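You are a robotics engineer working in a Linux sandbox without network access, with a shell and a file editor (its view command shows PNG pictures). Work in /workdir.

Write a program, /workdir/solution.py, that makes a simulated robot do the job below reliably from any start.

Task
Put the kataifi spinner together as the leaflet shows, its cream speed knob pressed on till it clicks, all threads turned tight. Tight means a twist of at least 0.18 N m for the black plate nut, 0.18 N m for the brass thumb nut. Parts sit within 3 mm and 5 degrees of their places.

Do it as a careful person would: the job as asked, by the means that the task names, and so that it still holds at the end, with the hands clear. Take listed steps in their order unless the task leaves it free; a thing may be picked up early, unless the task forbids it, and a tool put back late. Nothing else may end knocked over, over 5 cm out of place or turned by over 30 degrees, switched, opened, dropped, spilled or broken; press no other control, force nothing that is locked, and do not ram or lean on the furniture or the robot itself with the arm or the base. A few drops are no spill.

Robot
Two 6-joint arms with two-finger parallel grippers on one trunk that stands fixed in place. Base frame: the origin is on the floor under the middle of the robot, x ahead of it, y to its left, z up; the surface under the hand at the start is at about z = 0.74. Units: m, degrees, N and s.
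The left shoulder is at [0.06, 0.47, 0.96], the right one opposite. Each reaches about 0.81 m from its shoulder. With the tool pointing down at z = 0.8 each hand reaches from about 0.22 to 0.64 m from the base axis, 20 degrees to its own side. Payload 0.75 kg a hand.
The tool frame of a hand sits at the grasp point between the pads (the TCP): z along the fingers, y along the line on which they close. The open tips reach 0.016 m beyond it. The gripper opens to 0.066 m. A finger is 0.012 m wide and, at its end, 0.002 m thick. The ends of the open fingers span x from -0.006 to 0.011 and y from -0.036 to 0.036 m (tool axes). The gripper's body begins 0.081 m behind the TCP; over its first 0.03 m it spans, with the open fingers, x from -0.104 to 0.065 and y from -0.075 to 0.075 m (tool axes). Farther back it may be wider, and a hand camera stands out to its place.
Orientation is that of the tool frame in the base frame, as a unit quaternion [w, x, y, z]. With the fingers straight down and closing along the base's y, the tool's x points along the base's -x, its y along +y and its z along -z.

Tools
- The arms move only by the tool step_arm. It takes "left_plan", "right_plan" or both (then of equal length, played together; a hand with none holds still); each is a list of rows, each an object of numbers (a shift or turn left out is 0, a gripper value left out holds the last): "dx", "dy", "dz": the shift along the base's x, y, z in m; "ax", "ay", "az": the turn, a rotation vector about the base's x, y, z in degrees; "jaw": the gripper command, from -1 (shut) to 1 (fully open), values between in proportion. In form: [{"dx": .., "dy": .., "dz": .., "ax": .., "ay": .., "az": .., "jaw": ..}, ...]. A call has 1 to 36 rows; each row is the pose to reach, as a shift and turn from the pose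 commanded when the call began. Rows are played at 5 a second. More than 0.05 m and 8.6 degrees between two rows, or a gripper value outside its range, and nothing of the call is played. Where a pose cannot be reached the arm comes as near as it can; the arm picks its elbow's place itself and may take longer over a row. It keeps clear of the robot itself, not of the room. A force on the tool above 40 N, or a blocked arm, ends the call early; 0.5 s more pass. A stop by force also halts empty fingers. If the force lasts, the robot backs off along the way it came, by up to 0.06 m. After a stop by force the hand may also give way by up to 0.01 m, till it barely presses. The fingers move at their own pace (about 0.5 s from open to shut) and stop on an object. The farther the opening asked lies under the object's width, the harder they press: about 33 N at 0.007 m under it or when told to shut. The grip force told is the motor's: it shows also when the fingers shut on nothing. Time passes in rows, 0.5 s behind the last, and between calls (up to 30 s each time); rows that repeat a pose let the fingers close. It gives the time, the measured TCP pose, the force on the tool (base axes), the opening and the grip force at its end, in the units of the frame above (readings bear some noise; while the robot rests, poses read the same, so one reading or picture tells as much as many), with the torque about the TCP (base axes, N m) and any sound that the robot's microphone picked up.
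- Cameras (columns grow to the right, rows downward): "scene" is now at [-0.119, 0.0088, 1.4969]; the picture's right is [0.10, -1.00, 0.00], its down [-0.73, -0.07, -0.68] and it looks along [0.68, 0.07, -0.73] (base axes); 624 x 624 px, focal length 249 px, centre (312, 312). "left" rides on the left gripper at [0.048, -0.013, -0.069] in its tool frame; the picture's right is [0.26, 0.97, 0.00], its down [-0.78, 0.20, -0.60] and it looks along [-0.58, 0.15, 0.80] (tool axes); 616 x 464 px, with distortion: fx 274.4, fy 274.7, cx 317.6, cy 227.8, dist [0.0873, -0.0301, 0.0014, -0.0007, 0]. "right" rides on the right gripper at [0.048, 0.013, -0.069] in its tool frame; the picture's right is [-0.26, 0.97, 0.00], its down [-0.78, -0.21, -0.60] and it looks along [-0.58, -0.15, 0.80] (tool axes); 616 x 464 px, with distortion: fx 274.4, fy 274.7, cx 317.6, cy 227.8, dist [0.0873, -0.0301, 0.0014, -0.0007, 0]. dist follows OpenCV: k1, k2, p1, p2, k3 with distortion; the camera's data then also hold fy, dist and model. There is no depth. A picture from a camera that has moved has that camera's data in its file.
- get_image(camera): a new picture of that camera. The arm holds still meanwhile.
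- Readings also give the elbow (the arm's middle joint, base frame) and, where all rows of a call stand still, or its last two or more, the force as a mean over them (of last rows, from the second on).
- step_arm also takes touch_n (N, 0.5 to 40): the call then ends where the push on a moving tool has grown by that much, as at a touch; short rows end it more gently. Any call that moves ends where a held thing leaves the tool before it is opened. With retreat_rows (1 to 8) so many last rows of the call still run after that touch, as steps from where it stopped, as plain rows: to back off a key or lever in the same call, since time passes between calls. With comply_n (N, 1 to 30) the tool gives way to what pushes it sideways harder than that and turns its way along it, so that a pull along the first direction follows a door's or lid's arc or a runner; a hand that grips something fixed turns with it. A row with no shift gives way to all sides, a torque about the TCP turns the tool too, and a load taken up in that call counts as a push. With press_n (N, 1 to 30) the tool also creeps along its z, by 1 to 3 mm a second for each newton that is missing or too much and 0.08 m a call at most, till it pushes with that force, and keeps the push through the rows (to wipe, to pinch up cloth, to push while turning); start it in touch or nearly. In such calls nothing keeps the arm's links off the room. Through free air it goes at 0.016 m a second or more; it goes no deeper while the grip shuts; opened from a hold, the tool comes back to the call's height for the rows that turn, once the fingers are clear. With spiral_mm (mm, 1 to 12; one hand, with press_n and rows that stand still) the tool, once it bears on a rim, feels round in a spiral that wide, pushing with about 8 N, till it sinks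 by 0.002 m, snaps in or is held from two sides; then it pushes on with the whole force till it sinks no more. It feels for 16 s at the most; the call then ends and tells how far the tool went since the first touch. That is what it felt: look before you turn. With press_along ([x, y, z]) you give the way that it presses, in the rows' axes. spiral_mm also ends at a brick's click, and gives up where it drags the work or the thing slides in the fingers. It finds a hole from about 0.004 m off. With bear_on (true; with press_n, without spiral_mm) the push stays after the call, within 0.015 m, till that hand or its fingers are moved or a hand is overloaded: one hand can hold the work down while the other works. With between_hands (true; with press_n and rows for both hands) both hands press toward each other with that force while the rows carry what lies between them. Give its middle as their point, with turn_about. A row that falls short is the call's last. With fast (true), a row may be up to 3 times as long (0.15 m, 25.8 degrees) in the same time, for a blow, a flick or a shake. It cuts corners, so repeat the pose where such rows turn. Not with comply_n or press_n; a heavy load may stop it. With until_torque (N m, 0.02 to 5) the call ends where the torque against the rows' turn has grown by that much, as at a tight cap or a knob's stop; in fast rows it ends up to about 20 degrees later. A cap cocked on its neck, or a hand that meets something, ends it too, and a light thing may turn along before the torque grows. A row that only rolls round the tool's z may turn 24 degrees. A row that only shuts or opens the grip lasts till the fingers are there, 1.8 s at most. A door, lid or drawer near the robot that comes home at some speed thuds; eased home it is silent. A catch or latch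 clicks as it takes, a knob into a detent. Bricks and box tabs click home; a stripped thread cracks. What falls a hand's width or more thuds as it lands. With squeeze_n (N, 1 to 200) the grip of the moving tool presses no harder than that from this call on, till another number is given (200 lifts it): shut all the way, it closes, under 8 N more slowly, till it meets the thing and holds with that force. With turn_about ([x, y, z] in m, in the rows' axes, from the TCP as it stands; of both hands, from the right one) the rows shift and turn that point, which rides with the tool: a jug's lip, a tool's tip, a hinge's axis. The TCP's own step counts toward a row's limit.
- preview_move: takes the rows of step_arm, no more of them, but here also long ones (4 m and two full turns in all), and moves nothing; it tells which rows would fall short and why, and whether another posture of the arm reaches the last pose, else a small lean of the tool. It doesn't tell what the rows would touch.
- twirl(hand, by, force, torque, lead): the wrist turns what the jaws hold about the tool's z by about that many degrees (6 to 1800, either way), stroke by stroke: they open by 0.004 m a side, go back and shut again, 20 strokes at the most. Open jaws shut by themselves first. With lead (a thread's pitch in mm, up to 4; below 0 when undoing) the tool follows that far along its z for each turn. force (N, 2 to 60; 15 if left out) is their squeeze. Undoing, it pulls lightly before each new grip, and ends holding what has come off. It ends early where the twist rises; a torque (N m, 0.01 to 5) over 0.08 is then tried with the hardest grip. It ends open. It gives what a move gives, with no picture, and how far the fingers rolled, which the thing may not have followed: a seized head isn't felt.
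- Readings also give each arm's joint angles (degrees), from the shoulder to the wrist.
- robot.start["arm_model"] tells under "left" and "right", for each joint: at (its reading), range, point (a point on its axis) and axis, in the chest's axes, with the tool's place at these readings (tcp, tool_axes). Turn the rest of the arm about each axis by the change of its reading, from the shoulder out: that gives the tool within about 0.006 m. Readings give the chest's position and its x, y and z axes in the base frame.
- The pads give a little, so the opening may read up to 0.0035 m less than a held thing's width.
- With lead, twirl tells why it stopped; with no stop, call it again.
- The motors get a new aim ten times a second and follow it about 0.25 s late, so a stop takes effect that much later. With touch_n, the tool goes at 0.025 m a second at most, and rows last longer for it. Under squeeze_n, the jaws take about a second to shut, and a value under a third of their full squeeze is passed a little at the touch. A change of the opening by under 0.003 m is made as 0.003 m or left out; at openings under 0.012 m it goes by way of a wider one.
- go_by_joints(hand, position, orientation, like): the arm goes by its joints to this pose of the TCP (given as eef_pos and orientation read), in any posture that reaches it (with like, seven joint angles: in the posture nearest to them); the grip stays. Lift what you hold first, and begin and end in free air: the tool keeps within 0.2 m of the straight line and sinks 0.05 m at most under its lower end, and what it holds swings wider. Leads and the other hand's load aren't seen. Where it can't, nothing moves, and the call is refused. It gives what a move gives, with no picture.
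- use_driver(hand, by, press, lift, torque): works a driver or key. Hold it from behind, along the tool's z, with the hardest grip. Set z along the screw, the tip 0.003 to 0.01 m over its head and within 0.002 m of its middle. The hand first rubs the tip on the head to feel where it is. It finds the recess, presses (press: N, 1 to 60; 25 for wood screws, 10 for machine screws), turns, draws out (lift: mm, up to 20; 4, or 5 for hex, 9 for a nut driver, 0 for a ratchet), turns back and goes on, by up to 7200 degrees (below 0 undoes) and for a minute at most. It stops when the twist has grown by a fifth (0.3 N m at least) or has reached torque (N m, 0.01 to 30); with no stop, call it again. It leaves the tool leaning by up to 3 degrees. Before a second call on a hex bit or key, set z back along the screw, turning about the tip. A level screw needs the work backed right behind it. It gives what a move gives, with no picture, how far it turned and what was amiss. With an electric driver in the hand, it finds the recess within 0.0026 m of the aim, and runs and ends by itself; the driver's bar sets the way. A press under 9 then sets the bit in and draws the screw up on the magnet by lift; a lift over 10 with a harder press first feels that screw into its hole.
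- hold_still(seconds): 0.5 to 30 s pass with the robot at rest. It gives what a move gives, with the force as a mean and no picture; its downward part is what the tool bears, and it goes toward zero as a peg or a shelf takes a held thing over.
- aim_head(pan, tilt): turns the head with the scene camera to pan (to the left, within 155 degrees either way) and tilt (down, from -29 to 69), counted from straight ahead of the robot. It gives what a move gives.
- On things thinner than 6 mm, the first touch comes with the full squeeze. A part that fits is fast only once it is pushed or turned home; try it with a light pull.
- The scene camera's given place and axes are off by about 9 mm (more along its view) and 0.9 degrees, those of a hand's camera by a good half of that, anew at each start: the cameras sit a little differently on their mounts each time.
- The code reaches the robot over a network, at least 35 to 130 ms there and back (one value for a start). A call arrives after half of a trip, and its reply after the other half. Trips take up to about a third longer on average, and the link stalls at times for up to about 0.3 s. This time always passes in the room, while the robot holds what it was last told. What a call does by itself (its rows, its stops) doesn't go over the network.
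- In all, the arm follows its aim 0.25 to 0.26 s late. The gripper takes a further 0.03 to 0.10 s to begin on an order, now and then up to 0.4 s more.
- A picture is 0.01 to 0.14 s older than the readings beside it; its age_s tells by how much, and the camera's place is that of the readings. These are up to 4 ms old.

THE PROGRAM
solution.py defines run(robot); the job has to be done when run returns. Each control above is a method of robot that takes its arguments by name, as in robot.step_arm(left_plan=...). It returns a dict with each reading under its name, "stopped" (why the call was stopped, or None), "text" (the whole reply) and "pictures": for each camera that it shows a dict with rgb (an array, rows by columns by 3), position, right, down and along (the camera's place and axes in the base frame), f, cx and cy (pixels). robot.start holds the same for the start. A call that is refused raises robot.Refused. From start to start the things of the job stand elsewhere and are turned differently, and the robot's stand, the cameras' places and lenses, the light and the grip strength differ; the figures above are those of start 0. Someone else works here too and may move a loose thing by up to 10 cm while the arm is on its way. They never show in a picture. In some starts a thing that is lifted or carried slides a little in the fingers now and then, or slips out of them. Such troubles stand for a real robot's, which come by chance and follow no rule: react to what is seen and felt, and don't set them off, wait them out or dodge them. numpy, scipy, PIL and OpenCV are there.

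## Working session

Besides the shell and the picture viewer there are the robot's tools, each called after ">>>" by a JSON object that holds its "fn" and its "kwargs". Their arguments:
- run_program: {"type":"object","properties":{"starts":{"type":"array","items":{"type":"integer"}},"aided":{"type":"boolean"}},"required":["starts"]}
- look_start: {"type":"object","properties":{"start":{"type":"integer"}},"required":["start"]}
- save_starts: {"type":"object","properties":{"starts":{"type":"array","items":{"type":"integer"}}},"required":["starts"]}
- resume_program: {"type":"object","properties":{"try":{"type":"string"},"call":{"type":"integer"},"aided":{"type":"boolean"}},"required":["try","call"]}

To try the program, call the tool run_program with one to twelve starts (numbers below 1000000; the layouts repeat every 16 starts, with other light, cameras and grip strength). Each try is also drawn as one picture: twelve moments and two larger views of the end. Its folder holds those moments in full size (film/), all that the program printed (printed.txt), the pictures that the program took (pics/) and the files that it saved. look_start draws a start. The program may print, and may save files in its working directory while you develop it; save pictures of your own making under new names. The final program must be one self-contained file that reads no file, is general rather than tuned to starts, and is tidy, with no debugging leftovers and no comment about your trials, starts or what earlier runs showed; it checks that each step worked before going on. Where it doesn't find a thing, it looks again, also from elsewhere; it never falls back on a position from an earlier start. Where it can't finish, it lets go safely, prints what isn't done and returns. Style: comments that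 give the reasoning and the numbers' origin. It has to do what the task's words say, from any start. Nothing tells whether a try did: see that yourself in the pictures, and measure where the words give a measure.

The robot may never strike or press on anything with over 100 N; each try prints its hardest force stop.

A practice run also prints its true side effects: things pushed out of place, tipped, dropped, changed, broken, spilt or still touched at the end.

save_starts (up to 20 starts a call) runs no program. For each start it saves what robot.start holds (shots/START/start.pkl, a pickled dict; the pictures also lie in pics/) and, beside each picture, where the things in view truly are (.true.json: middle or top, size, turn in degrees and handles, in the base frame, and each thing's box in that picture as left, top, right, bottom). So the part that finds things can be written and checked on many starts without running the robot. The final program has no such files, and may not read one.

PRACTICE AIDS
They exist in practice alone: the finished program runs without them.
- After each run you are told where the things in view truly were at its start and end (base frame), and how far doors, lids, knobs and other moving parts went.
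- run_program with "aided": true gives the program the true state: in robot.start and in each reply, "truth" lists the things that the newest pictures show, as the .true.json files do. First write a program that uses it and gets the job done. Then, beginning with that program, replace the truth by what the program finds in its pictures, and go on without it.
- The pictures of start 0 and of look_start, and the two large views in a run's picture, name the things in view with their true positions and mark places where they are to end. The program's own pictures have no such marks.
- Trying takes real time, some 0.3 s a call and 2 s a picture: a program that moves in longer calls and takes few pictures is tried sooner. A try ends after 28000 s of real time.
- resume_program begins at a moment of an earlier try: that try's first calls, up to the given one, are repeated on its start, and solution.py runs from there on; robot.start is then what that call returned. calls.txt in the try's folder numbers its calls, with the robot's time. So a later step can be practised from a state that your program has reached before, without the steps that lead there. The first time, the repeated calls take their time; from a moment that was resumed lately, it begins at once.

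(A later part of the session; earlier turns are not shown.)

```bash
cd /workdir; cat dev/t6.py; grep -v '^   base\|^   confirm' runs/022_start0/dbg.txt | cut -c1-200 | sed -n 141,420p | grep -v '^      at\|in hand\|^== over\|^== after'
```

```text
from S import *
import sys
ims=[]
for a in sys.argv[1:]:
    if not a.isdigit(): L=load(a); continue
    i=int(a); v=L['view'](i); im=bright(v).copy(); im[v.blocked>0]=(im[v.blocked>0]*.8+[0,0,50]).astype(np.uint8)
    for n in L['notes']:
        if n[0]==i: draw(im,v,SHAPES[n[1]],inv(v.mount)@n[3])
    cv2.putText(im,str(i),(5,25),0,.8,(255,255,0),2); ims.append(cv2.resize(im,None,fx=.62,fy=.62,interpolation=cv2.INTER_AREA))
while len(ims)%3: ims.append(ims[0]*0)
cv2.imwrite('/workdir/v/a.png',np.vstack([np.hstack(ims[k:k+3]) for k in range(0,len(ims),3)])[...,::-1])
   >> 454 838.1 step_arm the left tool went since the first touch: [-0.0012, 0.0017, -0.0124] | stopped in row 2 (left hand): it sank and bears again, or is held from two sides; the commanded pose is 
   BASE MOVED
   SEAT bar 73 0.9 120 [-0.5 -0.2  0.2  1.5 -0.  -0.1] TRUE(-1,-0,112.0) tilt 0 yaw -180 base [0.527, 0.079],-92.0
choose nozzle 0.2 ('left', 'nozzle', 'direct')
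pick nozzle left 0.2 lean 17 cam high [-43.  33. 106.  18.  52.  43.] 30
   closed 0.0126 33.3 [-0.3 -1.6  0.4  0.1 -0.2  0. ]
   >> 486 880.6 step_arm the left tool went since the first touch: [-0.0013, 0.0014, -0.016] | stopped in row 2 (left hand): it sank and bears again, or is held from two sides; the commanded pose is n
   BASE MOVED
   SEAT nozzle 79 0.7 7 [ 0.   0.1 -0.5  0.  -0.  -0. ] TRUE(-88,-0,88.0) tilt 0 yaw 111 base [0.527, 0.079],-92.0
choose nozzle 0.6 ('left', 'nozzle', 'direct')
pick nozzle left 0.7 lean 22 cam high [ 19.  16. 148. -51.  29. -34.] 30
   closed 0.0129 33.4 [-0.3  1.2  0.5 -0.1 -0.   0.5]
   >> 520 944.4 step_arm the left tool went since the first touch: [-0.0009, -0.0003, -0.0003]
   BASE MOVED
   SEAT nozzle 85 0.95 18 [ 0.2 -0.1  0.2  0.6  0.4 -0. ] TRUE(-35,1,88.0) tilt 0 yaw -177 base [0.527, 0.079],-92.0
choose nozzle 0.9 ('left', 'nozzle', 'direct')
pick nozzle left 0.9 lean 11 cam high [-28.  23. 125.  21.  32. 133.] 30
   closed 0.0129 32.4 [-0.5  0.4  0.2 -0.1 -0.1  0.2]
   >> 559 1022.8 step_arm the left tool went since the first touch: [0.0006, 0.0001, -0.001]
   SEAT nozzle 91 0.89 16 [ 0.   0.2  1.3 -0.1  0.3 -0. ] TRUE(36,1,88.0) tilt 0 yaw -178 base [0.527, 0.079],-92.0
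choose nozzle 3.7 ('left', 'nozzle', 'direct')
pick nozzle left 3.7 lean 15 cam low [-60.  29. 113.  -7.  23. -20.] 30
   closed 0.0129 32.7 [-0.  -0.1  0.   0.   0.  -0. ]
   >> 592 1087.3 step_arm the left tool went since the first touch: [-0.0022, 0.0027, -0.0003]
   SEAT nozzle 97 0.7 7 [-0.1  0.2 -1.7 -1.3 -0.5  0. ] TRUE(84,-0,88.0) tilt 0 yaw 149 base [0.527, 0.079],-92.0
choose nozzle 6.0 ('left', 'rack', 'aside')
pick rack left 0.0 lean 10 cam low [-51.  32. 101. -10.  39.  46.] 64
   closed 0.0476 33.1 [-0.8 -0.4  0.  -0.1 -0.   0.3]
choose nozzle 0.9 ('left', 'nozzle', 'direct')
pick nozzle left 0.9 lean 37 cam high [-27.  30. 125. -88.  29. -44.] 30
   closed 0.0129 33.6 [-0.4  0.9  0.4 -0.2  0.   0.2]
   >> 654 1204.2 step_arm the left tool went since the first touch: [-0.0017, 0.002, -0.0003]
   BASE MOVED
   SEAT nozzle 108 1.0 11 [-0.  -0.  -0.5 -0.9  0.  -0. ] TRUE(-62,1,88.0) tilt 0 yaw 92 base [0.527, 0.079],-92.0
choose nozzle 4.3 ('left', 'nozzle', 'direct')
pick nozzle left 4.3 lean 18 cam high [-57.  43.  85.  23.  53.  -5.] 30
   closed 0.0129 33.1 [-0.9  0.6 -0.4 -0.1  0.2 -0.1]
   >> 687 1271.9 step_arm the left tool went since the first touch: [-0.002, 0.0018, -0.0011]
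   BASE MOVED
   SEAT nozzle 114 0.88 15 [-0.3  0.5  0.9 -1.1 -0.6  0. ] TRUE(59,1,88.0) tilt 0 yaw -173 base [0.527, 0.079],-92.0
choose rack 0.0 ('left', 'rack', 'direct')
pick rack left 0.0 lean 10 cam low [  9.  25. 115. -16.  37.  82.] 64
   closed 0.0476 32.6 [-0.3  0.1 -0.1  0.2 -0.1  0.1]
choose hopper 5.9 ('right', 'hopper', 'aside')
pick hopper right 0.1 lean 15 cam low [ 33.  34.  95. -13.  39.  40.] 66
   closed 0.0515 32.9 [ 0.9 -0.3  0.1  0.1 -0.1 -0. ]
choose hopper 0.8 ('left', 'hopper', 'direct')
pick hopper left 0.8 lean 30 cam low [-50.  27. 104. -38.  31.  70.] 66
   closed 0.0515 32.8 [ 0.6 -0.5  1.   0.3  0.2  0.1]
   >> 783 1425.0 step_arm the left tool went since the first touch: [-0.001, -0.0012, -0.0007]
   BASE MOVED
   SEAT hopper 131 0.87 175 [-0.9  0.3 -0.2 -0.5  0.  -0.1] TRUE(0,0,122.0) tilt 0 yaw -180 base [0.527, 0.079],-92.0
choose thumb nut 0.1 ('right', 'thumb nut', 'direct')
pick thumb nut right 0.1 lean 20 cam low [ 26.  30. 114. -25.  48. 134.] 43
   closed 0.026 33.2 [-0.1 -0.3 -0.4  0.2 -0.  -0. ]
   >> 818 1470.1 step_arm the right tool went since the first touch: [-0.0008, -0.0012, -0.0069] | stopped in row 2 (right hand): it sank and bears again, or is held from two sides; the commanded pose
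   SEAT thumb nut 137 0.83 19 [-0.2 -0.   7.7  0.3 -0.6 -0. ] TRUE(140,1,143.0) tilt 0 yaw 113 base [0.527, 0.079],-92.0
tighten thumb nut right 110 lean 30
      stroke 0 11 [-4.8 -0.5 -8.4] 0.0262 0.15 False
      stroke 110 11 [ -5.6   0.  -10.7] 0.0258 0.13 False
      stroke 220 11 [-3.  -0.2 -6.2] 0.0255 0.17 False
      stroke 330 11 [ -7.5  -3.4 -12. ] 0.0255 0.15 False
      stroke 440 11 [ -7.4  -3.7 -11.2] 0.0255 0.22 False
      stroke 550 11 [ -7.3  -1.6 -10.8] 0.026 0.17 False
      stroke 660 11 [-4.4 -1.7 -8.9] 0.0262 0.12 False
      stroke 770 11 [ -6.4  -1.1 -10.1] 0.026 0.13 False
      stroke 880 11 [-5.9 -1.4 -9.8] 0.0258 0.14 False
      stroke 990 11 [-4.7 -1.5 -8.8] 0.0262 0.14 False
      stroke 1100 11 [-0.7  1.  -1.3] 0.026 0.18 False
      stroke 1210 11 [ -6.1  -1.7 -10.1] 0.0255 0.17 False
      stroke 1320 11 [-0.5  0.4 -0.7] 0.0258 0.2 False
      stroke 1430 11 [-5.1 -2.  -8.4] 0.0262 0.14 False
      stroke 1540 11 [-3.1 -3.5 -3.6] 0.0258 0.17 False
      stroke 1650 11 [-5.1 -1.8 -8.3] 0.0255 0.14 False
      stroke 1760 11 [-5.7 -3.2 -8.1] 0.0255 0.15 False
      stroke 1870 11 [-4.8 -1.6 -7.2] 0.0262 0.13 False
      stroke 1980 11 [-3.1 -0.7 -5.7] 0.0258 0.17 False
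   >> 935 1721.3 step_arm stopped in row 22 (right hand): the torque grew by the amount asked; the commanded pose is now the measured one
      stroke 2090 10 [-2.1 -0.1 -4.7] 0.026 -0.18 True
   >> 941 1730.2 step_arm stopped in row 5 (right hand): the torque grew by the amount asked; the commanded pose is now the measured one
      stroke 2190 1 [-2.7  0.3 -4.4] 0.0258 -0.25 True
   BASE MOVED
   SEAT thumb nut 138 0.79 19 [ 0.  -0.   0.3  0.2 -0.2 -0. ] TRUE(140,1,136.0) tilt 0 yaw 86 base [0.528, 0.079],-92.0
choose thumb nut 5.1 ('right', 'thumb nut', 'aside')
pick thumb nut right 0.1 lean 15 cam low [ 16.  39.  92. -15.  37.  47.] 43
   closed 0.026 33.0 [ 3.  -1.7  1.3  0.1  0.3  0. ]
choose thumb nut 0.0 ('left', 'thumb nut', 'direct')
pick thumb nut left 0.0 lean 10 cam low [-56.  39.  83.  -9.  51.  49.] 43
   closed 0.0255 33.0 [ 1.   0.2  1.3 -0.1  0.1  0.1]
   BASE MOVED
   >> 1003 1836.2 step_arm the left tool went since the first touch: [0.0005, -0.0005, -0.002]
   SEAT thumb nut 149 0.96 23 [-0.   0.   7.  -0.3 -0.1  0. ] TRUE(-140,-1,143.0) tilt 0 yaw -45 base [0.528, 0.079],-92.0
tighten thumb nut left 240 lean 5
      stroke 0 24 [-1.1  0.5 -8.1] 0.0255 0.12 False
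      stroke 240 24 [-0.7 -0.5 -7.3] 0.0255 0.13 False
      stroke 480 24 [-0.1  0.4 -6.7] 0.0255 0.17 False
      stroke 720 24 [-0.5 -0.4 -5.3] 0.0255 0.18 False
      stroke 960 24 [-0.7 -0.6 -4.4] 0.0255 0.18 False
      stroke 1200 24 [-0.4 -0.8 -5.4] 0.0258 0.16 False
      stroke 1440 24 [-0.1 -0.6 -2.5] 0.0255 0.13 False
      stroke 1680 24 [ 0.3 -0.  -1.9] 0.0255 0.12 False
      stroke 1920 24 [ 0.9 -0.3 -3.2] 0.0258 0.16 False
   >> 1087 2080.8 step_arm stopped in row 7 (left hand): the torque grew by the amount asked; the commanded pose is now the measured one
      stroke 2160 3 [ 0.5 -0.1 -2.3] 0.0258 -0.22 True
   >> 1093 2086.9 step_arm stopped in row 3 (left hand): the torque grew by the amount asked; the commanded pose is now the measured one
      stroke 2190 0 [ 0.5 -0.7 -8.1] 0.0258 -0.21 True
   SEAT thumb nut 150 0.87 20 [ 0.2 -0.2  0.6  0.1 -0.  -0. ] TRUE(-140,-1,136.0) tilt 0 yaw -65 base [0.528, 0.079],-92.0
choose lid 8.9 ('right', 'lid', 'aside')
pick lid right 1.5 lean 10 cam low [ 24.  33. 102.  -7.  36.  30.] 30
   closed 0.0131 32.9 [ 0.9 -0.8  0.6  0.2  0.3  0.2]
choose lid 2.4 ('left', 'lid', 'direct')
pick lid left 2.4 lean 30 cam low [-50.  30. 104. -42.  29.  75.] 30
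   closed 0.0131 33.0 [-0.5  1.   0.  -0.2 -0.1  0. ]
   >> 1157 2192.7 step_arm the left tool went since the first touch: [-0.0011, 0.0017, -0.0007]
   >> 1168 2219.2 step_arm the left tool went since the first touch: [0.0008, 0.0, -0.0005]
   SEAT lid 163 0.91 61 [ 0.1 -0.6 -0.8  0.2 -0.2  0.3] TRUE(1,0,172.0) tilt 0 yaw -180 base [0.528, 0.079],-92.0
choose knob 0.3 ('right', 'knob', 'direct')
pick knob right 0.3 lean 25 cam low [ 67.  38.  99. -38.  40.  96.] 47
   closed 0.0301 33.2 [-0.1 -1.3  1.   0.2  0.1 -0.1]
   >> 1208 2267.6 step_arm the right tool went since the first touch: [0.0001, 0.0, -0.0097] | stopped in row 2 (right hand): it sank and bears again, or is held from two sides; the commanded pose is 
```

```bash
cd /workdir; grep -n 'choose knob' runs/022_start0/dbg.txt | head -2; sed -n '/choose knob/,$p' runs/022_start0/dbg.txt | cut -c1-220 | head -50; cat runs/022_start0/printed.txt | tail -30 | cut -c1-400; cd dev; export OMP_NUM_THREADS=1; python t6.py 022_start0 45 46 48 50 137 138
```

```text
496:choose knob 0.3 ('right', 'knob', 'direct')
choose knob 0.3 ('right', 'knob', 'direct')
   confirm 164 (0.85, 23, array([ 0.2, -0.4, -0. , -0. ,  0. , -0. ]))
pick knob right 0.3 lean 25 cam low [ 67.  38.  99. -38.  40.  96.] 47
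   confirm 165 (0.74, 17, array([-0.3,  1.1,  0.4, -0. ,  0. ,  0. ]))
   closed 0.0301 33.2 [-0.1 -1.3  1.   0.2  0.1 -0.1]
   in hand 166 0.69 11 [-0.3  0.  -0.1  0.   0.3 -0. ]
   in hand 167 0.94 17 [ 0.3  0.1 -0.5  0.1  0.9 -0. ]
   base 167 0.79 14 [-0.1  0.6  0.  -0.  -0.   0.4]
== over knob call 1206 t 2263.8 view 168
      at [ 0.  -0.  15.1 -0.  -0.   0.1] [-3.2, -3.7, 0.9]
      at [-0.3 -0.3 10.5 -0.2  0.2  0.1] [-0.7, -2.8, 3.4]
   >> 1208 2267.6 step_arm the right tool went since the first touch: [0.0001, 0.0, -0.0097] | stopped in row 2 (right hand): it sank and bears again, or is held from two sides; the commanded pose is now the measured one
      at [ 0.6 -0.1  0.6 -0.2 -0.2 -0. ] [-1.8, -2.5, 0.9]
   in hand 168 0.94 17 [ 0.   0.  -0.1  0.   0.4 -0. ]
      at [ 0.5 -0.1  0.7 -0.3  0.3 -0. ] [-1.8, -2.5, 0.9]
== after knob call 1212 t 2271.4 view 169
   base 169 1.0 8 [-0.1  0.   0.  -0.  -0.   0. ]
   SEAT knob 169 1.0 25 [ 0.2 -0.7  2.  -0.3  0.1 -0.1] T?
      press 10 [-2.7 -0.2 -2.2  0.3 -0.1  0. ] [-6.4, -4.5, 17.4]
      press 20 [-2.8 -0.2 -1.7  0.3 -0.3 -0.1] [-11.5, -9.5, 22.3]
   >> 1228 2288.3 step_arm heard: snap
      press 30 [-3.9 -0.5  9.  -0.2 -1.5 -0.2] [-11.3, -12.9, 22.2]
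   base 170 0.0 0 [0. 0. 0. 0. 0. 0.]
   SEAT knob 170 1.0 25 [ 0.  -0.8  0.2 -0.3  0.2 -0. ] T?
== trouble call 1234 t 2293.9 view 171
TROUBLE the knob has not clicked home
   base 171 0.85 13 [-0.4 -0.6 -0.2 -0.   0.  -0. ]
   SEAT knob 171 1.0 25 [ 0.1 -0.6  0.2 -0.1  0.1 -0. ] T?
      press 10 [-0.2 -0.5 -0.5  0.4 -0.2  0. ] [-6.5, -6.8, 15.7]
      press 20 [-0.3 -0.5 -0.3  0.5 -0.4  0.1] [-10.0, -9.3, 22.2]
      press 30 [-1.4 -0.3  6.   0.4 -1.3  0.2] [-12.7, -13.6, 25.7]
   >> 1252 2314.1 step_arm stopped in row 1 (right hand): the force on the tool passed its limit at 40 N (the readings are from after the stop); the commanded pose is now the measured one
   base 172 0.62 21 [-0.4 -0.1 -0.1 -0.   0.   0.5]
   SEAT knob 172 1.0 24 [ 0.2  0.2 -0.   0.4 -0.  -0. ] TRUE(126,-72,52.0) tilt 0 yaw 95 base [0.528, 0.079],-92.0
== trouble call 1257 t 2318.9 view 173
TROUBLE the knob has not clicked home
   base 173 0.85 13 [-0.  -0.5 -0.1 -0.   0.  -0.1]
   SEAT knob 173 1.0 25 [ 0.1 -0.8  0.3 -0.   0.1 -0.1] T?
      press 10 [-2.7 -0.5 -1.7  0.3 -0.7 -0.4] [-5.9, -3.6, 16.0]
      press 20 [-2.8 -0.5 -1.1  0.4 -1.2 -0.3] [-12.3, -10.7, 23.0]
      press 30 [-3.2 -0.4  9.3 -0.2 -2.2 -0.5] [-13.0, -15.3, 22.9]
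   base 174 0.67 12 [-0.1  0.   0.  -0.  -0.   0. ]
   SEAT knob 174 1.0 25 [ 0.2 -0.8  0.4  0.   0.1 -0.1] T?
== trouble call 1280 t 2343.5 view 175
TROUBLE the knob has not clicked home
   base 175 0.89 9 [ 0.1 -0.   0.  -0.  -0.  -0. ]
   SEAT knob 175 1.0 25 [ 0.2 -0.9  0.3 -0.   0.  -0.1] T?
      press 10 [-0.3  0.  -1.1  0.1 -0.3  0.1] [-5.7, -4.3, 14.7]
      press 20 [-0.2  0.1  1.2  0.2 -0.9 -0.2] [-11.0, -10.7, 21.0]
   >> 1297 2361.9 step_arm stopped in row 5 (right hand): the force on the tool passed its limit at 41 N (the readings are from after the stop); the commanded pose is now the measured one
TROUBLE the plate nut is not yet down and tight
TROUBLE the plate nut is not yet down and tight
TROUBLE the knob has not clicked home
TROUBLE the knob has not clicked home
TROUBLE the knob has not clicked home
TROUBLE the knob has not clicked home
TROUBLE the knob has not clicked home
TROUBLE the knob has not clicked home
TROUBLE the knob has not clicked home
TROUBLE the knob has not clicked home
TROUBLE the knob has not clicked home
TROUBLE the knob has not clicked home
TROUBLE the knob has not clicked home
Traceback nfinished[0])
    ~~~~~~~~~~~^^^^^^^^^^^^^^^
  File "solution.py", line 2183, in finish
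    self.press_home(hand, part)
    ~~~~~~~~~~~~~~~^^^^^^^^^^^^
  File "solution.py", line 2170, in press_home
    raise Trouble("the knob has not clicked home")
<run_path>.Trouble: the knob has not clicked home

cpu 81 pictures 191
```

View /workdir/v/a.png

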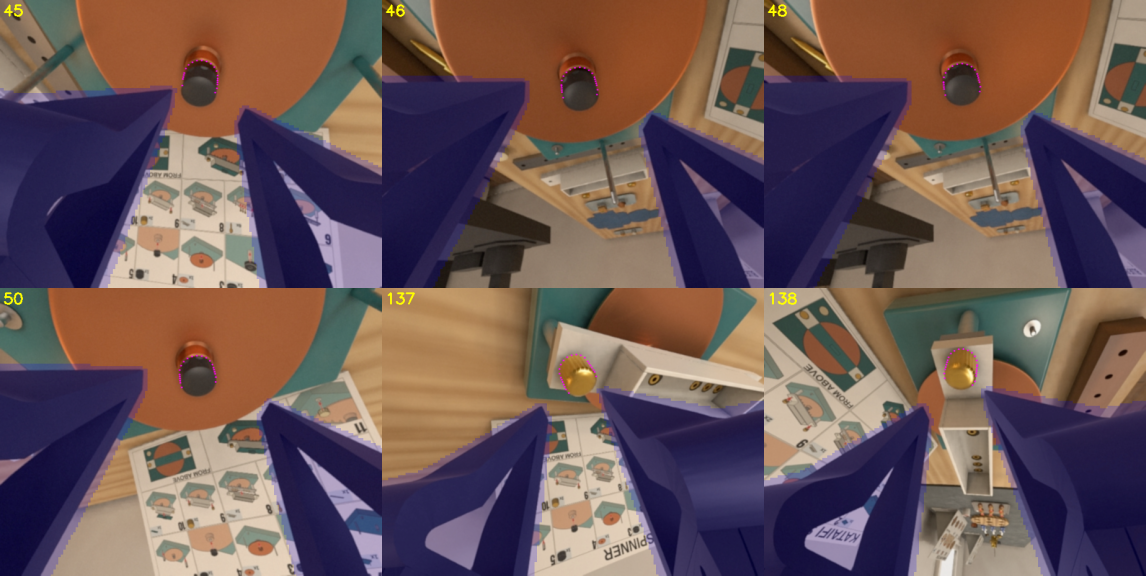

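```bash
cd /workdir; sed -n '/choose bar/,$p' runs/022_start5/dbg.txt | cut -c1-200 | grep -v '^   base\|^   confirm\|^== after' | awk '/choose nozzle/{n++} n>=1' | grep -n '' | sed -n '1,150p' | cut -c1-170
```

```text
1:choose nozzle 0.9 ('left', 'nozzle', 'direct')
2:pick nozzle left 0.9 lean 17 cam high [-49.  33. 107. -25.  43. -70.] 30
3:   closed 0.0129 33.2 [ 0.6  0.2  0.5 -0.1  0.2  0.1]
4:   in hand 98 0.85 33 [ 0.6 -0.   0.1 -0.  -0.3  0. ]
5:   in hand 99 0.87 34 [ 0.  0.  0. -0. -0.  0.]
6:== over nozzle call 608 t 1075.0 view 100
7:      at [ 0.  -0.  37.1 -0.   0.1  0.1] [1.8, -1.4, 4.1]
8:      at [ 0.2 -0.5 32.4 -0.1  0.1  0. ] [0.9, -1.4, 3.6]
9:   >> 610 1095.4 step_arm the left tool went since the first touch: [-0.0008, 0.0026, -0.0003]
10:      at [ 1.5  2.9  1.  -0.  -2.  -1.7] [1.7, -6.6, 9.4]
11:   in hand 100 0.58 22 [ 0.1 -0.  -0.2 -0.   0.9  0. ]
12:      at [ 0.6  2.9  0.9  0.  -1.1 -1.7] [1.7, -6.6, 9.4]
13:   BASE MOVED
14:   SEAT nozzle 101 0.22 4 [-0.1 -0.   2.1 -0.4 -0.5 -0. ] TRUE(63,0,88.0) tilt 0 yaw -37 base [0.48, -0.021],86.0
15:   LOST nozzle [0.49 0.04 0.85]
16:== trouble call 618 t 1105.0 view 102
17:TROUBLE the nozzle is not on its seat
18:search ['nozzle'] [ 0.35 -0.1 ] [0.63 0.18] 8
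19:search ['nozzle'] [ 0.21 -0.6 ] [0.69 0.56] 4
20:search ['nozzle'] [ 0.21 -0.6 ] [0.69 0.56] 8
21:choose nozzle 3.1 ('right', 'nozzle', 'direct')
22:pick nozzle right 3.0 lean 12 cam low [  43.   36.   98.   11.   54. -139.] 30
23:   closed 0.0129 33.2 [-0.8 -1.4  0.3  0.3 -0.1 -0.1]
24:   in hand 167 0.5 8 [-0.7  0.  -0.5 -0.  -0.4 -0.1]
25:   in hand 168 0.5 8 [ 0.  -0.  -0.2  0.   0.5 -0. ]
26:== over nozzle call 841 t 1412.2 view 169
27:      at [ 0.7 -0.2 36.6 -0.2 -0.2 -0. ] [-0.9, -0.2, 2.6]
28:      at [ 0.3 -0.  33.1  0.  -0.  -0. ] [-0.7, -0.9, 4.2]
29:   >> 843 1432.5 step_arm the right tool went since the first touch: [-0.0027, 0.0001, 0.0001]
30:      at [ 0.1  1.4  1.1 -0.9  0.   0.2] [-2.3, -1.1, 7.9]
31:   in hand 169 0.12 2 [-0.2  0.   0.1 -0.  -0.  -0. ]
32:      at [ 0.1  1.4  1.1 -0.9  0.   0.2] [-2.3, -1.1, 7.9]
33:   SEAT nozzle 170 0.83 15 [ 0.2  0.5  1.6 -0.9  0.2 -0. ] TRUE(-85,1,88.0) tilt 0 yaw 99 base [0.48, -0.021],86.0
34:choose nozzle 4.8 ('left', 'nozzle', 'direct')
35:pick nozzle left 4.9 lean 9 cam high [ -56.   43.   84.    1.   44. -105.] 22
36:   closed 0.0129 33.5 [ 0.3  0.1 -0.1 -0.   0.1  0.1]
37:   in hand 173 0.9 28 [-0.1  0.   0.3 -0.   0.3  0. ]
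38:   in hand 174 0.9 28 [-0.1  0.   0.1  0.   0.3 -0.1]
39:== over nozzle call 875 t 1478.2 view 175
40:      at [ 0.3  0.7 36.3  0.  -0.1  0.1] [0.4, 2.5, 3.8]
41:      at [ 0.   1.4 30.9 -0.  -0.1  0.3] [-0.9, 2.4, 3.6]
42:   >> 877 1498.4 step_arm the left tool went since the first touch: [0.001, 0.0003, -0.0001]
43:      at [ 2.   1.1  1.1 -0.7 -1.9 -0.1] [5.8, -11.7, 4.0]
44:   in hand 175 0.52 16 [-0.   0.  -1.  -0.   0.6 -0. ]
45:      at [ 0.6  1.4  1.2 -0.6 -1.3 -0.1] [5.8, -11.7, 4.0]
46:   SEAT nozzle 176 0.67 12 [-0.   0.3  2.5 -0.6 -0.2 -0. ] TRUE(87,-1,88.0) tilt 0 yaw -35 base [0.48, -0.021],86.0
47:pick nozzle left 1.4 lean 50 cam low [-29.  40.  77. -59.  54.  98.] 30
48:   closed 0.0126 33.2 [ 0.7 -0.3  1.3  0.1  0.1 -0. ]
49:   in hand 179 0.57 20 [ 0.6 -0.1  2.   0.2  0.  -0.2]
50:   in hand 180 0.78 28 [-0.2  0.1  0.7 -0.1  0.   0.1]
51:== over nozzle call 909 t 1543.6 view 181
52:      at [-0.6 -0.1 38.1 -0.   0.2  0.1] [0.4, -0.2, 3.5]
53:      at [-0.3  0.4 32.4  0.2  0.1  0.2] [0.9, -2.0, 4.4]
54:   >> 911 1564.0 step_arm the left tool went since the first touch: [-0.002, 0.0011, -0.0003]
55:      at [ 1.6  0.2  0.5 -1.2  0.3  0.4] [2.2, -1.3, 6.8]
56:   in hand 181 0.53 20 [ 0.3  0.1  1.1 -0.2 -0.3  0.2]
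57:      at [ 1.7 -0.7 -0.5 -1.5  0.   0.4] [2.2, -1.3, 6.8]
58:== trouble call 915 t 1567.8 view 182
59:TROUBLE the nozzle had not gone home
60:   SEAT nozzle 182 1.0 9 [ 0.1  0.  -0.7 -0.2  1.3 -0. ] TRUE(87,1,88.0) tilt 0 yaw 47 base [0.48, -0.021],86.0
61:choose nozzle 9.6 ('left', 'rack', 'aside')
62:pick rack left 0.7 lean 10 cam low [-65.  50.  66.  -5.  55.  28.] 64
63:   closed 0.0476 33.0 [ 0.   0.  -1.  -0.   0.1  0.5]
64:   in hand 185 0.62 54 [-0.4  0.  -0.   0.   0.1  0.3]
65:   in hand 186 0.77 67 [-0.1  0.   0.2  0.  -0.1 -0.1]
66:== over rack call 942 t 1627.9 view 187
67:      at [ 0.2  0.6  1.9  0.3 -0.1  0.1] [-0.4, 0.7, 0.7]
68:      at [-0.6 -0.1  0.9  0.1  0.   0. ] [-0.8, 1.5, 5.6]
69:   in hand 187 0.69 60 [ 0.  -0.  -0.   0.   0.1 -0. ]
70:      at [-0.6 -0.1  0.9  0.1 -0.   0. ] [-0.8, 1.5, 5.6]
71:choose nozzle 4.6 ('left', 'nozzle', 'direct')
72:pick nozzle left 4.6 lean 24 cam high [ -57.   42.   91.  -33.   47. -128.] 22
73:   closed 0.0129 33.0 [ 0.9  0.  -0.2 -0.   0.2  0.1]
74:   in hand 190 0.81 30 [-0.1  0.  -0.1  0.  -0.3 -0. ]
75:   in hand 191 0.84 31 [-0.2  0.   0.3 -0.   0.5  0.1]
76:== over nozzle call 971 t 1668.5 view 192
77:      at [ 0.4  0.7 36.9  0.  -0.1  0.2] [1.1, -2.7, 4.5]
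78:      at [ 0.7  0.7 32.3  0.1 -0.1  0.1] [1.0, -1.8, 4.3]
79:   >> 973 1689.0 step_arm the left tool went since the first touch: [-0.0019, -0.0008, -0.0003]
80:      at [ 1.3  0.5  1.7  0.8 -1.8  1.6] [2.9, -5.3, 7.2]
81:      at [ 0.4  0.3  1.7  0.5 -1.5  2.1] [-1.5, 7.1, 8.7]
82:   >> 975 1706.8 step_arm the left tool went since the first touch: [-0.0013, -0.0008, 0.0]
83:      at [-0.3 -0.6  1.9  0.6 -1.7  4. ] [4.5, 3.3, 6.9]
84:   in hand 192 0.73 27 [ 0.   0.  -0.4 -0.1  1.   0.2]
85:      at [-1.3 -0.9  1.9  0.5 -0.8  4. ] [4.5, 3.3, 6.9]
86:   SEAT nozzle 193 1.0 10 [ 0.2 -0.2 -1.5  1.2  0.6 -0. ] TRUE(35,0,88.0) tilt 0 yaw -49 base [0.48, -0.021],86.0
87:choose nozzle 5.9 ('right', 'nozzle', 'direct')
88:pick nozzle right 5.8 lean 9 cam high [ 52.  32. 107.  -9.  34. 140.] 22
89:   closed 0.0129 32.9 [-0.1 -0.8  0.4  0.1 -0.4 -0.1]
90:   in hand 196 0.76 29 [ -1.3  -0.2   4.   -0.1 -12.6   0.4]
91:   in hand 197 0.87 33 [ 0.3  0.1 -1.8 -0.1 -0.4  0.2]
92:== over nozzle call 1020 t 1774.7 view 198
93:      at [ 0.1 -0.1 36.6 -0.1 -0.  -0. ] [0.6, 1.1, 3.8]
94:      at [ 0.4  0.  32.8 -0.1 -0.1 -0.1] [1.1, 0.4, 3.5]
95:   >> 1022 1795.1 step_arm the right tool went since the first touch: [0.002, -0.0007, -0.0008]
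96:      at [ 4.4 -1.3  0.   0.5 -2.1  0.9] [-1.0, 6.9, 8.6]
97:   in hand 198 0.65 24 [ 0.6  0.1 -1.9 -0.   1.2 -0. ]
98:      at [ 1.5 -1.7  0.1  0.3 -0.9  0.9] [-1.0, 6.9, 8.6]
99:   SEAT nozzle 199 0.89 8 [ 0.  -0.  -1.8  1.2  0.4 -0. ] TRUE(-37,-2,88.0) tilt 0 yaw -127 base [0.48, -0.021],86.0
100:choose nozzle inf None
101:shove nozzle right 0.029999999999999995 [ 59.  40.  96. -31.  17.  -1.] 0.0011563632816452563 (np.float64(4.0), 16)
102:   LOST nozzle [ 0.37 -0.01  0.75]
103:search ['nozzle'] [ 0.23 -0.15] [0.51 0.13] 8
104:search ['nozzle'] [ 0.21 -0.6 ] [0.69 0.56] 4
105:search ['nozzle'] [ 0.21 -0.6 ] [0.69 0.56] 8
106:choose nozzle 14.5 ('right', 'nozzle', 'aside')
107:== trouble call 1184 t 2055.1 view 245
108:TROUBLE no grip for the nozzle
109:choose nozzle inf None
110:shove nozzle right 0.029999999999999995 [ 59.  40.  96. -31.  17.   0.] 0.003100274314143059 (np.float64(8.5), 16)
111:   LOST nozzle [ 0.36 -0.    0.75]
112:search ['nozzle'] [ 0.22 -0.14] [0.5  0.14] 8
113:search ['nozzle'] [ 0.21 -0.6 ] [0.69 0.56] 4
114:search ['nozzle'] [ 0.21 -0.6 ] [0.69 0.56] 8
115:choose nozzle inf None
116:shove nozzle right 0.029999999999999995 [  58.   42.   89.  -14.   28. -107.] 0.004 (np.float64(8.5), 16)
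117:   LOST nozzle [ 0.36 -0.    0.74]
118:search ['nozzle'] [ 0.22 -0.14] [0.5  0.14] 8
119:search ['nozzle'] [ 0.21 -0.6 ] [0.69 0.56] 4
120:search ['nozzle'] [ 0.21 -0.6 ] [0.69 0.56] 8
121:choose nozzle 16.4 ('left', 'nozzle', 'aside')
122:pick nozzle left 10.1 lean 29 cam low [ -66.   52.   71.   35.   56. -137.] 18
123:   closed 0.0129 32.6 [-0.8 -0.8 -0.6 -0.  -0.3 -0.2]
124:   in hand 338 0.86 31 [ 0.1  0.  -0.  -0.1  1.8 -0.5]
125:   in hand 339 0.81 29 [ 0.1 -0.  -0.1  0.   0.4  0. ]
126:== over nozzle call 1527 t 2590.3 view 340
127:      at [-2.4 -0.1 -1.1 -0.   0.  -0.2] [-4.8, 3.9, 2.5]
128:      at [-1.4  0.6 -1.4 -0.1  0.2  0.1] [-5.0, 3.5, 5.5]
129:   in hand 340 0.72 26 [ 0.   0.  -0.1  0.   0.2  0.1]
130:      at [-1.6  0.7 -1.5  0.   0.3  0.1] [-5.0, 3.5, 5.5]
131:choose nozzle 1.3 ('left', 'nozzle', 'direct')
132:pick nozzle left 1.3 lean 37 cam high [-57.  35. 112.  51.  50.  44.] 30
133:   closed 0.0129 33.3 [ 0.3  0.5  0.1 -0.   0.1 -0.5]
134:   in hand 343 0.81 29 [-0.1  0.1 -0.  -0.2  0.2  0.1]
135:   in hand 344 0.51 18 [-0.3 -0.1  0.4  0.1  0.9 -0.1]
136:== over nozzle call 1570 t 2638.4 view 345
137:      at [-2.4 -1.4 32.1 -0.3  1.  -0.2] [1.5, -1.4, 9.8]
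138:      at [-2.2 -2.1 31.8 -0.4  1.  -0.2] [-0.1, 1.0, 6.3]
139:   >> 1572 2656.2 step_arm the left tool went since the first touch: [0.001, -0.0013, -0.0052]
140:      at [-1.  -1.8 26.7 -0.7  1.2 -0.7] [5.8, -6.5, 7.7]
141:      at [-1.2 -1.8 26.6 -0.6  1.3 -0.7] [6.9, -7.5, 8.0]
142:   >> 1574 2665.4 step_arm the left tool went since the first touch: [-0.0045, 0.0026, -0.0064] | stopped in row 2 (left hand): it sank and bears again, or is held fr
143:      at [-5.  -5.2 20.2 -0.5  1.3 -0.6] [-1.0, 1.4, 0.4]
144:      at [-4.  -4.8 21.1 -0.3  1.  -0.6] [-3.2, 1.3, 2.8]
145:   >> 1576 2684.0 step_arm the left tool went since the first touch: [-0.0008, -0.0021, -0.0058]
146:      at [ 0.8 -4.4 14.2  0.6 -0.2 -0.6] [-5.7, 2.8, 7.1]
147:      at [ 1.  -4.2 14.3  0.5 -0.3 -0.5] [-3.8, 3.3, 5.7]
148:   >> 1578 2701.8 step_arm the left tool went since the first touch: [0.0001, 0.0001, -0.0001]
149:      at [ 1.1 -4.  14.2  0.4 -0.4 -0.6] [-9.6, 6.3, 10.9]
150:   in hand 345 0.25 8 [ -4.5   0.2 -14.9  -0.2  10.3   0.2]
```

```bash
cd /workdir; cat runs/022_start7/dbg.txt | cut -c1-190 | grep -v '^   base\|^   confirm\|^== after\|stroke' | sed -n '1,48p'; echo ......; cat runs/022_start7/dbg.txt | cut -c1-170 | grep -v '^   base\|^   confirm\|^== after\|stroke\|^      at\|in hand\|== over\|closed' | sed -n '/choose nozzle/,$p' | head -70
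```

```text
choose hub 3.9 ('right', 'hub', 'direct')
pick hub right 3.7 lean 35 cam low [ 66.  60.  56. -22.  32.  35.] 60
   closed 0.042 29.5 [0.3 0.2 0.2 0.  0.2 0.2]
   in hand 32 0.86 48 [-0.9 -0.2  0.8 -0.2  0.8  0.3]
   in hand 33 0.86 48 [ 0.4 -0.3 -0.3  0.2  0.2 -0.1]
== over hub call 125 t 208.4 view 34
      at [-0.2  0.9 48.5  0.1 -0.  -0. ] [-1.2, -1.1, 3.4]
      at [-0.   0.5 45.7  0.1 -0.  -0. ] [3.0, 1.4, 4.0]
   >> 127 229.9 step_arm the right tool went since the first touch: [0.0017, -0.0004, -0.0003]
      at [ 1.6 -1.2  0.1  1.1 -1.5  1.3] [4.3, 7.5, 7.2]
   in hand 34 0.49 27 [-0.3 -0.   0.   0.1  2.5  0. ]
      at [ 1.5 -1.3  0.2  0.6  0.9  1.3] [4.3, 7.5, 7.2]
   SEAT hub 35 0.73 43 [-0.2 -0.5 -0.8  0.8  0.8  0. ] TRUE(0,0,50.0) tilt 0 yaw 91 base [0.51, -0.124],-90.0
choose plate 6.7 ('left', 'plate', 'direct')
pick plate left 7.5 lean 50 cam low [ -15.   41.  107. -126.   25.  146.] 49
   closed 0.0314 28.9 [-0.7 -0.3  0.1  0.2 -0.2  0.3]
   in hand 38 0.85 40 [-0.  -0.  -0.7 -0.  -0.7  0. ]
== trouble call 152 t 262.9 view 39
TROUBLE cannot take the plate to its place
   in hand 39 0.87 41 [ 0.2 -0.  -0.3  0.   0.   0. ]
   in hand 40 0.85 40 [ 0.3 -0.1 -0.5  0.   0.  -0. ]
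== over plate call 159 t 269.6 view 41
      at [-0.8 -0.1  1.1  0.1  0.1 -0.3] [-7.9, 1.6, 3.6]
   in hand 41 0.79 37 [-0.2 -0.   0.3 -0.   0.   0. ]
      at [-0.7 -0.4  1.   0.2  0.1 -0.3] [-7.9, 1.6, 3.6]
choose plate 6.8 ('left', 'plate', 'direct')
pick plate left 6.8 lean 50 cam low [ -8.  41. 108. -96.  38. 138.] 49
   closed 0.0314 28.9 [ 0.1  0.1 -0.7 -0.1 -0.  -0.1]
   in hand 44 0.74 35 [-0.2  0.  -0.8 -0.1 -0.   0.1]
   in hand 45 0.7 33 [ 0.3 -0.  -0.3  0.   0.1 -0. ]
== over plate call 188 t 308.9 view 46
      at [-2.5  3.  31.7  1.2  1.2  0.1] [3.5, -4.0, -9.4]
      at [-1.5  2.2 33.1  0.9  0.9  0.1] [7.4, -8.6, -7.9]
   >> 190 320.3 step_arm the left tool went since the first touch: [-0.0011, 0.0007, -0.0218] | stopped in row 2 (left hand): it sank and bears again, or is held from two sides; the commande
      at [ 0.5 -1.2  0.2 -4.1 -2.8 -0. ] [-1.2, 1.3, 1.1]
   in hand 46 0.47 23 [-0.2  0.  -0.6 -0.3  3.7  0.4]
      at [-0.1  0.1  0.7 -0.7 -1.3  0. ] [-1.2, 1.3, 1.1]
   SEAT plate 47 0.77 73 [ 0.  -0.6 -0.1 -0.2 -0.3 -0. ] TRUE(0,0,64.0) tilt 0 yaw -3 base [0.51, -0.124],-90.0
choose plate nut 6.3 ('left', 'plate nut', 'direct')
pick plate nut left 6.3 lean 50 cam low [ -65.   43.  104.   48.   68. -148.] 46
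   closed 0.0291 28.6 [ 1.5 -0.7 -0.4 -0.2  0.  -0.2]
   in hand 50 0.67 14 [-0.6 -0.  -0.   0.   0.4 -0. ]
   in hand 51 0.8 16 [ 0.5 -0.  -1.3 -0.  -0.9  0.1]
   BASE MOVED
== over plate nut call 228 t 376.0 view 52
      at [-0.5  0.4 14.3  0.   0.2  0.2] [-2.3, 2.1, 3.3]
      at [ 1.3  0.3 12.   0.2 -0.4 -0. ] [0.8, -2.1, 4.1]
   >> 230 388.7 step_arm the left tool went since the first touch: [-0.0024, 0.003, -0.0047] | stopped in row 2 (left hand): it sank and bears again, or is held from two sides; the commanded
......
choose nozzle 1.1 ('right', 'nozzle', 'direct')
pick nozzle right 1.1 lean 17 cam high [-23.  41.  89.   4.  66.  10.] 30
   >> 634 1112.1 step_arm the right tool went since the first touch: [-0.0011, -0.0018, -0.0004]
   SEAT nozzle 110 0.89 8 [-0.1 -0.2 -0.3  1.4 -0.7 -0. ] TRUE(-85,-2,88.0) tilt 0 yaw -136 base [0.51, -0.124],-90.0
choose nozzle 1.8 ('left', 'nozzle', 'direct')
pick nozzle left 1.8 lean 7 cam high [-49.  34. 103.  -6.  49. -37.] 30
   >> 668 1177.0 step_arm the left tool went since the first touch: [-0.0039, 0.0036, -0.0004]
   BASE MOVED
   SEAT nozzle 116 0.29 5 [-0.  -0.   1.7 -0.3  0.  -0. ] TRUE(-38,-1,88.0) tilt 0 yaw 136 base [0.51, -0.124],-90.0
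   LOST nozzle [ 0.51 -0.09  0.85]
== trouble call 676 t 1187.9 view 117
TROUBLE the nozzle is not on its seat
search ['nozzle'] [ 0.37 -0.23] [0.65 0.05] 8
search ['nozzle'] [ 0.23 -0.7 ] [0.71 0.46] 4
search ['nozzle'] [ 0.23 -0.7 ] [0.71 0.46] 8
choose nozzle 4.3 ('left', 'nozzle', 'direct')
pick nozzle left 4.3 lean 12 cam low [-62.  31. 109.  11.  30. -38.] 30
   >> 868 1478.7 step_arm the left tool went since the first touch: [0.0045, -0.0009, -0.0051] | stopped in row 2 (left hand): it sank and bears again, or is held from tw
   >> 870 1484.6 step_arm the left tool went since the first touch: [0.0002, 0.0008, -0.0081] | stopped in row 2 (left hand): it sank and bears again, or is held from two
   >> 872 1503.5 step_arm the left tool went since the first touch: [0.0039, -0.0033, -0.0055]
   >> 874 1521.4 step_arm the left tool went since the first touch: [0.0028, -0.0032, -0.0064]
   SEAT nozzle 168 1.0 7 [ 0.   0.1 -1.6 -1.4  0.2 -0. ] TRUE(-38,0,88.0) tilt 0 yaw 134 base [0.51, -0.124],-90.0
choose nozzle 7.0 ('left', 'rack', 'aside')
pick rack left 1.1 lean 25 cam low [-60.  55.  59. -18.  45.  40.] 64
choose nozzle 2.0 ('right', 'nozzle', 'direct')
pick nozzle right 2.0 lean 7 cam high [60. 50. 69.  5. 66. 42.] 30
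   >> 949 1683.6 step_arm the right tool went since the first touch: [-0.0012, -0.001, 0.0]
   >> 951 1701.8 step_arm the right tool went since the first touch: [0.0034, -0.001, 0.0001]
   BASE MOVED
   SEAT nozzle 179 0.88 15 [ 0.1 -0.   2.3  1.  -0.2 -0. ] TRUE(62,0,88.0) tilt 0 yaw 143 base [0.51, -0.124],-90.0
pick nozzle right 1.5 lean 50 cam low [ 49.  40.  78. -54.  72. 112.] 30
   >> 988 1759.4 step_arm the right tool went since the first touch: [0.001, 0.001, -0.0006]
== trouble call 992 t 1763.6 view 185
TROUBLE the nozzle had not gone home
   BASE MOVED
   SEAT nozzle 185 1.0 9 [ 0.   0.  -1.3 -1.7  0.2  0. ] TRUE(60,1,88.0) tilt 0 yaw 144 base [0.51, -0.124],-90.0
choose nozzle 5.7 ('right', 'nozzle', 'direct')
pick nozzle right 5.8 lean 19 cam high [ 52.  35. 103. -28.  43.  -6.] 22
   >> 1028 1832.6 step_arm the right tool went since the first touch: [0.003, -0.0005, 0.0002]
   BASE MOVED
   SEAT nozzle 191 0.8 8 [-0.1 -0.1 -1.4  1.2 -0.5 -0. ] TRUE(86,1,88.0) tilt 0 yaw -73 base [0.51, -0.124],-90.0
choose nozzle 9.6 ('left', 'nozzle', 'direct')
pick nozzle left 9.5 lean 24 cam high [-41.  48.  78. -31.  50. -43.] 18
   >> 1067 1916.6 step_arm the left tool went since the first touch: [-0.0005, 0.0021, -0.0017]
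search ['nozzle'] [ 0.23 -0.7 ] [0.71 0.46] 4
search ['nozzle'] [ 0.23 -0.7 ] [0.71 0.46] 8
   SEAT nozzle 234 1.0 8 [ 0.2  0.1 -0.3 -1.1  1.6 -0. ] TRUE(-63,0,88.0) tilt 0 yaw -56 base [0.51, -0.124],-90.0
choose nozzle inf None
== trouble call 1189 t 2104.0 view 235
TROUBLE found no way to move the nozzle
choose nozzle inf None
== trouble call 1190 t 2108.4 view 235
TROUBLE found no way to move the nozzle
choose nozzle inf None
== trouble call 1191 t 2111.9 view 235
TROUBLE found no way to move the nozzle
choose nozzle inf None
== trouble call 1192 t 2115.3 view 235
TROUBLE found no way to move the nozzle
choose nozzle inf None
== trouble call 1193 t 2118.4 view 235
TROUBLE found no way to move the nozzle
choose nozzle inf None
== trouble call 1194 t 2121.2 view 235
TROUBLE found no way to move the nozzle
choose nozzle inf None
== trouble call 1195 t 2124.6 view 235
TROUBLE found no way to move the nozzle
choose nozzle inf None
== trouble call 1196 t 2128.0 view 235
```

```bash
cd /workdir; cat runs/022_start12/dbg.txt | cut -c1-220 | grep -v '^== after' | sed -n '18,75p'
```

```text
   confirm 75 (0.88, 51, array([-0. , -0. , -0.2,  0. , -0. , -0.6]))
pick hub right 1.7 lean 15 cam low [ 53.  40.  84.  15.  47. -54.] 60
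   confirm 76 (0.6, 44, array([-0.8,  1. , -0.5,  0.1, -0.1, -2.5]))
   closed 0.042 32.1 [ 0.   0.5  0.8  0.  -0.2  0.4]
   in hand 77 0.71 40 [-0.6 -0.1  0.3  0.   2.5  0. ]
   in hand 78 0.68 38 [ 0.   0.1  0.   0.   0.1 -0. ]
   base 78 0.86 14 [ 0.1  0.1  0.1 -0.  -0.   0.1]
== over hub call 290 t 474.6 view 79
      at [-0.7  0.5 51.   0.   0.1 -0. ] [-10.7, -8.2, 0.4]
      at [-2.6  2.2 49.5  0.4  0.5  0.1] [-1.2, -1.1, 2.5]
   >> 292 481.8 step_arm the right tool went since the first touch: [-0.0011, -0.0009, -0.0123] | stopped in row 2 (right hand): it sank and bears again, or is held from two sides; the commanded pose is now the measured 
      at [-2.   2.4 34.8  0.5  0.2 -0.4] [-1.0, -0.9, 2.4]
      at [-2.1  2.4 34.7  0.4  0.3 -0.4] [4.5, 4.0, 4.7]
   >> 294 493.1 step_arm the right tool went since the first touch: [-0.0012, -0.0019, -0.0339] | stopped in row 2 (right hand): it sank and bears again, or is held from two sides; the commanded pose is now the measured 
      at [-0.4  1.7  0.9  1.8  1.1 -0.7] [-0.7, 0.4, 2.0]
   in hand 79 0.56 33 [-0.1 -0.   1.6 -0.  -1.9 -0. ]
      at [-0.5  2.7 -0.6  3.7  1.4 -0.7] [-0.7, 0.4, 2.0]
   base 80 0.95 38 [-0.3  0.4 -0.2 -0.  -0.  -0.1]
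   SEAT hub 80 0.94 48 [ 0.4  0.  -1.1 -0.  -0.1 -0.3] TRUE(0,-1,50.0) tilt 0 yaw -88 base [0.529, -0.113],-94.0
choose plate 12.1 ('left', 'plate', 'aside')
   confirm 81 (0.67, 64, array([ 0.3,  0.1,  1.6,  0.2, -0.2,  0.4]))
   confirm 81 (0.65, 62, array([ 0. , -0. ,  1.6,  0.2, -0.2,  0.1]))
pick plate left 3.2 lean 35 cam low [-41.  51.  74.  43.  52. -99.] 49
   confirm 82 (0.96, 65, array([ 0.6, -0.3,  1.3,  0. , -0.2, -0.1]))
   closed 0.0312 32.6 [-0.8 -1.8 -0.3  0.5 -0.1 -0. ]
   in hand 83 0.98 41 [-0.8 -0.  -1.5  0.4 -0.6 -0.2]
   in hand 84 0.98 41 [ 0.1 -0.   0.   0.   0.   0. ]
== over plate call 331 t 542.7 view 85
      at [-0.9 -0.6 97.3 -0.3  0.3  0. ] [-0.3, -0.5, -0.6]
      at [-0.9  0.1 92.4 -0.2  0.4  0.1] [0.5, -1.2, 0.8]
      at [-1.8 -1.  11.5 -0.1  0.5  0.9] [-1.2, -0.8, -0.6]
      at [-1.8 -0.9  7.7 -0.1  0.5  0.9] [-1.3, -0.5, 0.2]
   >> 335 575.2 step_arm the left tool went since the first touch: [-0.0001, 0.0003, -0.0011]
      at [-1.4  0.4  0.1  1.1 -0.6  1.5] [14.4, -10.2, 1.1]
   in hand 85 0.79 33 [-0.1 -0.  -1.4  0.5  1.3 -0.2]
      at [-2.3 -0.3  1.3  0.1  0.3  1.4] [14.4, -10.2, 1.1]
choose plate 3.9 ('right', 'plate', 'direct')
   confirm 86 (0.67, 57, array([-1.3, -1.6, -0. ,  0.2,  0.1, -1.1]))
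   confirm 86 (0.67, 56, array([-0. ,  0.1,  0. , -0. , -0.1,  1. ]))
pick plate right 3.7 lean 40 cam low [ 42.  58.  53.  22.  33. -33.] 49
   confirm 87 (0.95, 20, array([0.4, 0.6, 0.4, 0. , 0. , 0. ]))
   closed 0.0315 32.9 [ 0.5 -0.4  0.5  0.1 -0.3  0.1]
   >> 356 609.6 step_arm stopped in row 8 (right hand): the force on the tool passed its limit at 40 N (the readings are from after the stop); the commanded pose is now the measured one
== trouble call 356 t 609.6 view 88
TROUBLE stopped in row 8 (right hand): the force on the tool passed its limit at 40 N (the readings are from after the stop); the commanded pose is now the measured one
   >> 358 612.6 step_arm stopped in row 8 (right hand): the force on the tool passed its limit at 40 N (the readings are from after the stop); the commanded pose is now the measured one
== trouble call 358 t 612.6 view 88
TROUBLE stopped in row 8 (right hand): the force on the tool passed its limit at 40 N (the readings are from after the stop); the commanded pose is now the measured one
   >> 360 615.7 step_arm stopped in row 8 (right hand): the force on the tool passed its limit at 40 N (the readings are from after the stop); the commanded pose is now the measured one
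== trouble call 360 t 615.7 view 88
TROUBLE stopped in row 8 (right hand): the force on the tool passed its limit at 40 N (the readings are from after the stop); the commanded pose is now the measured one
   >> 362 619.1 step_arm stopped in row 9 (right hand): the force on the tool passed its limit at 40 N (the readings are from after the stop); the commanded pose is now the measured one
== trouble call 362 t 619.1 view 88
TROUBLE stopped in row 9 (right hand): the force on the tool passed its limit at 40 N (the readings are from after the stop); the commanded pose is now the measured one
   >> 364 622.4 step_arm stopped in row 10 (right hand): the force on the tool passed its limit at 40 N (the readings are from after the stop); the commanded pose is now the measured one
== trouble call 364 t 622.4 view 88
TROUBLE stopped in row 10 (right hand): the force on the tool passed its limit at 40 N (the readings are from after the stop); the commanded pose is now the measured one
   in hand 88 0.96 44 [ -1.2  -0.1   0.8   0.2 -15.4  -0.2]
```

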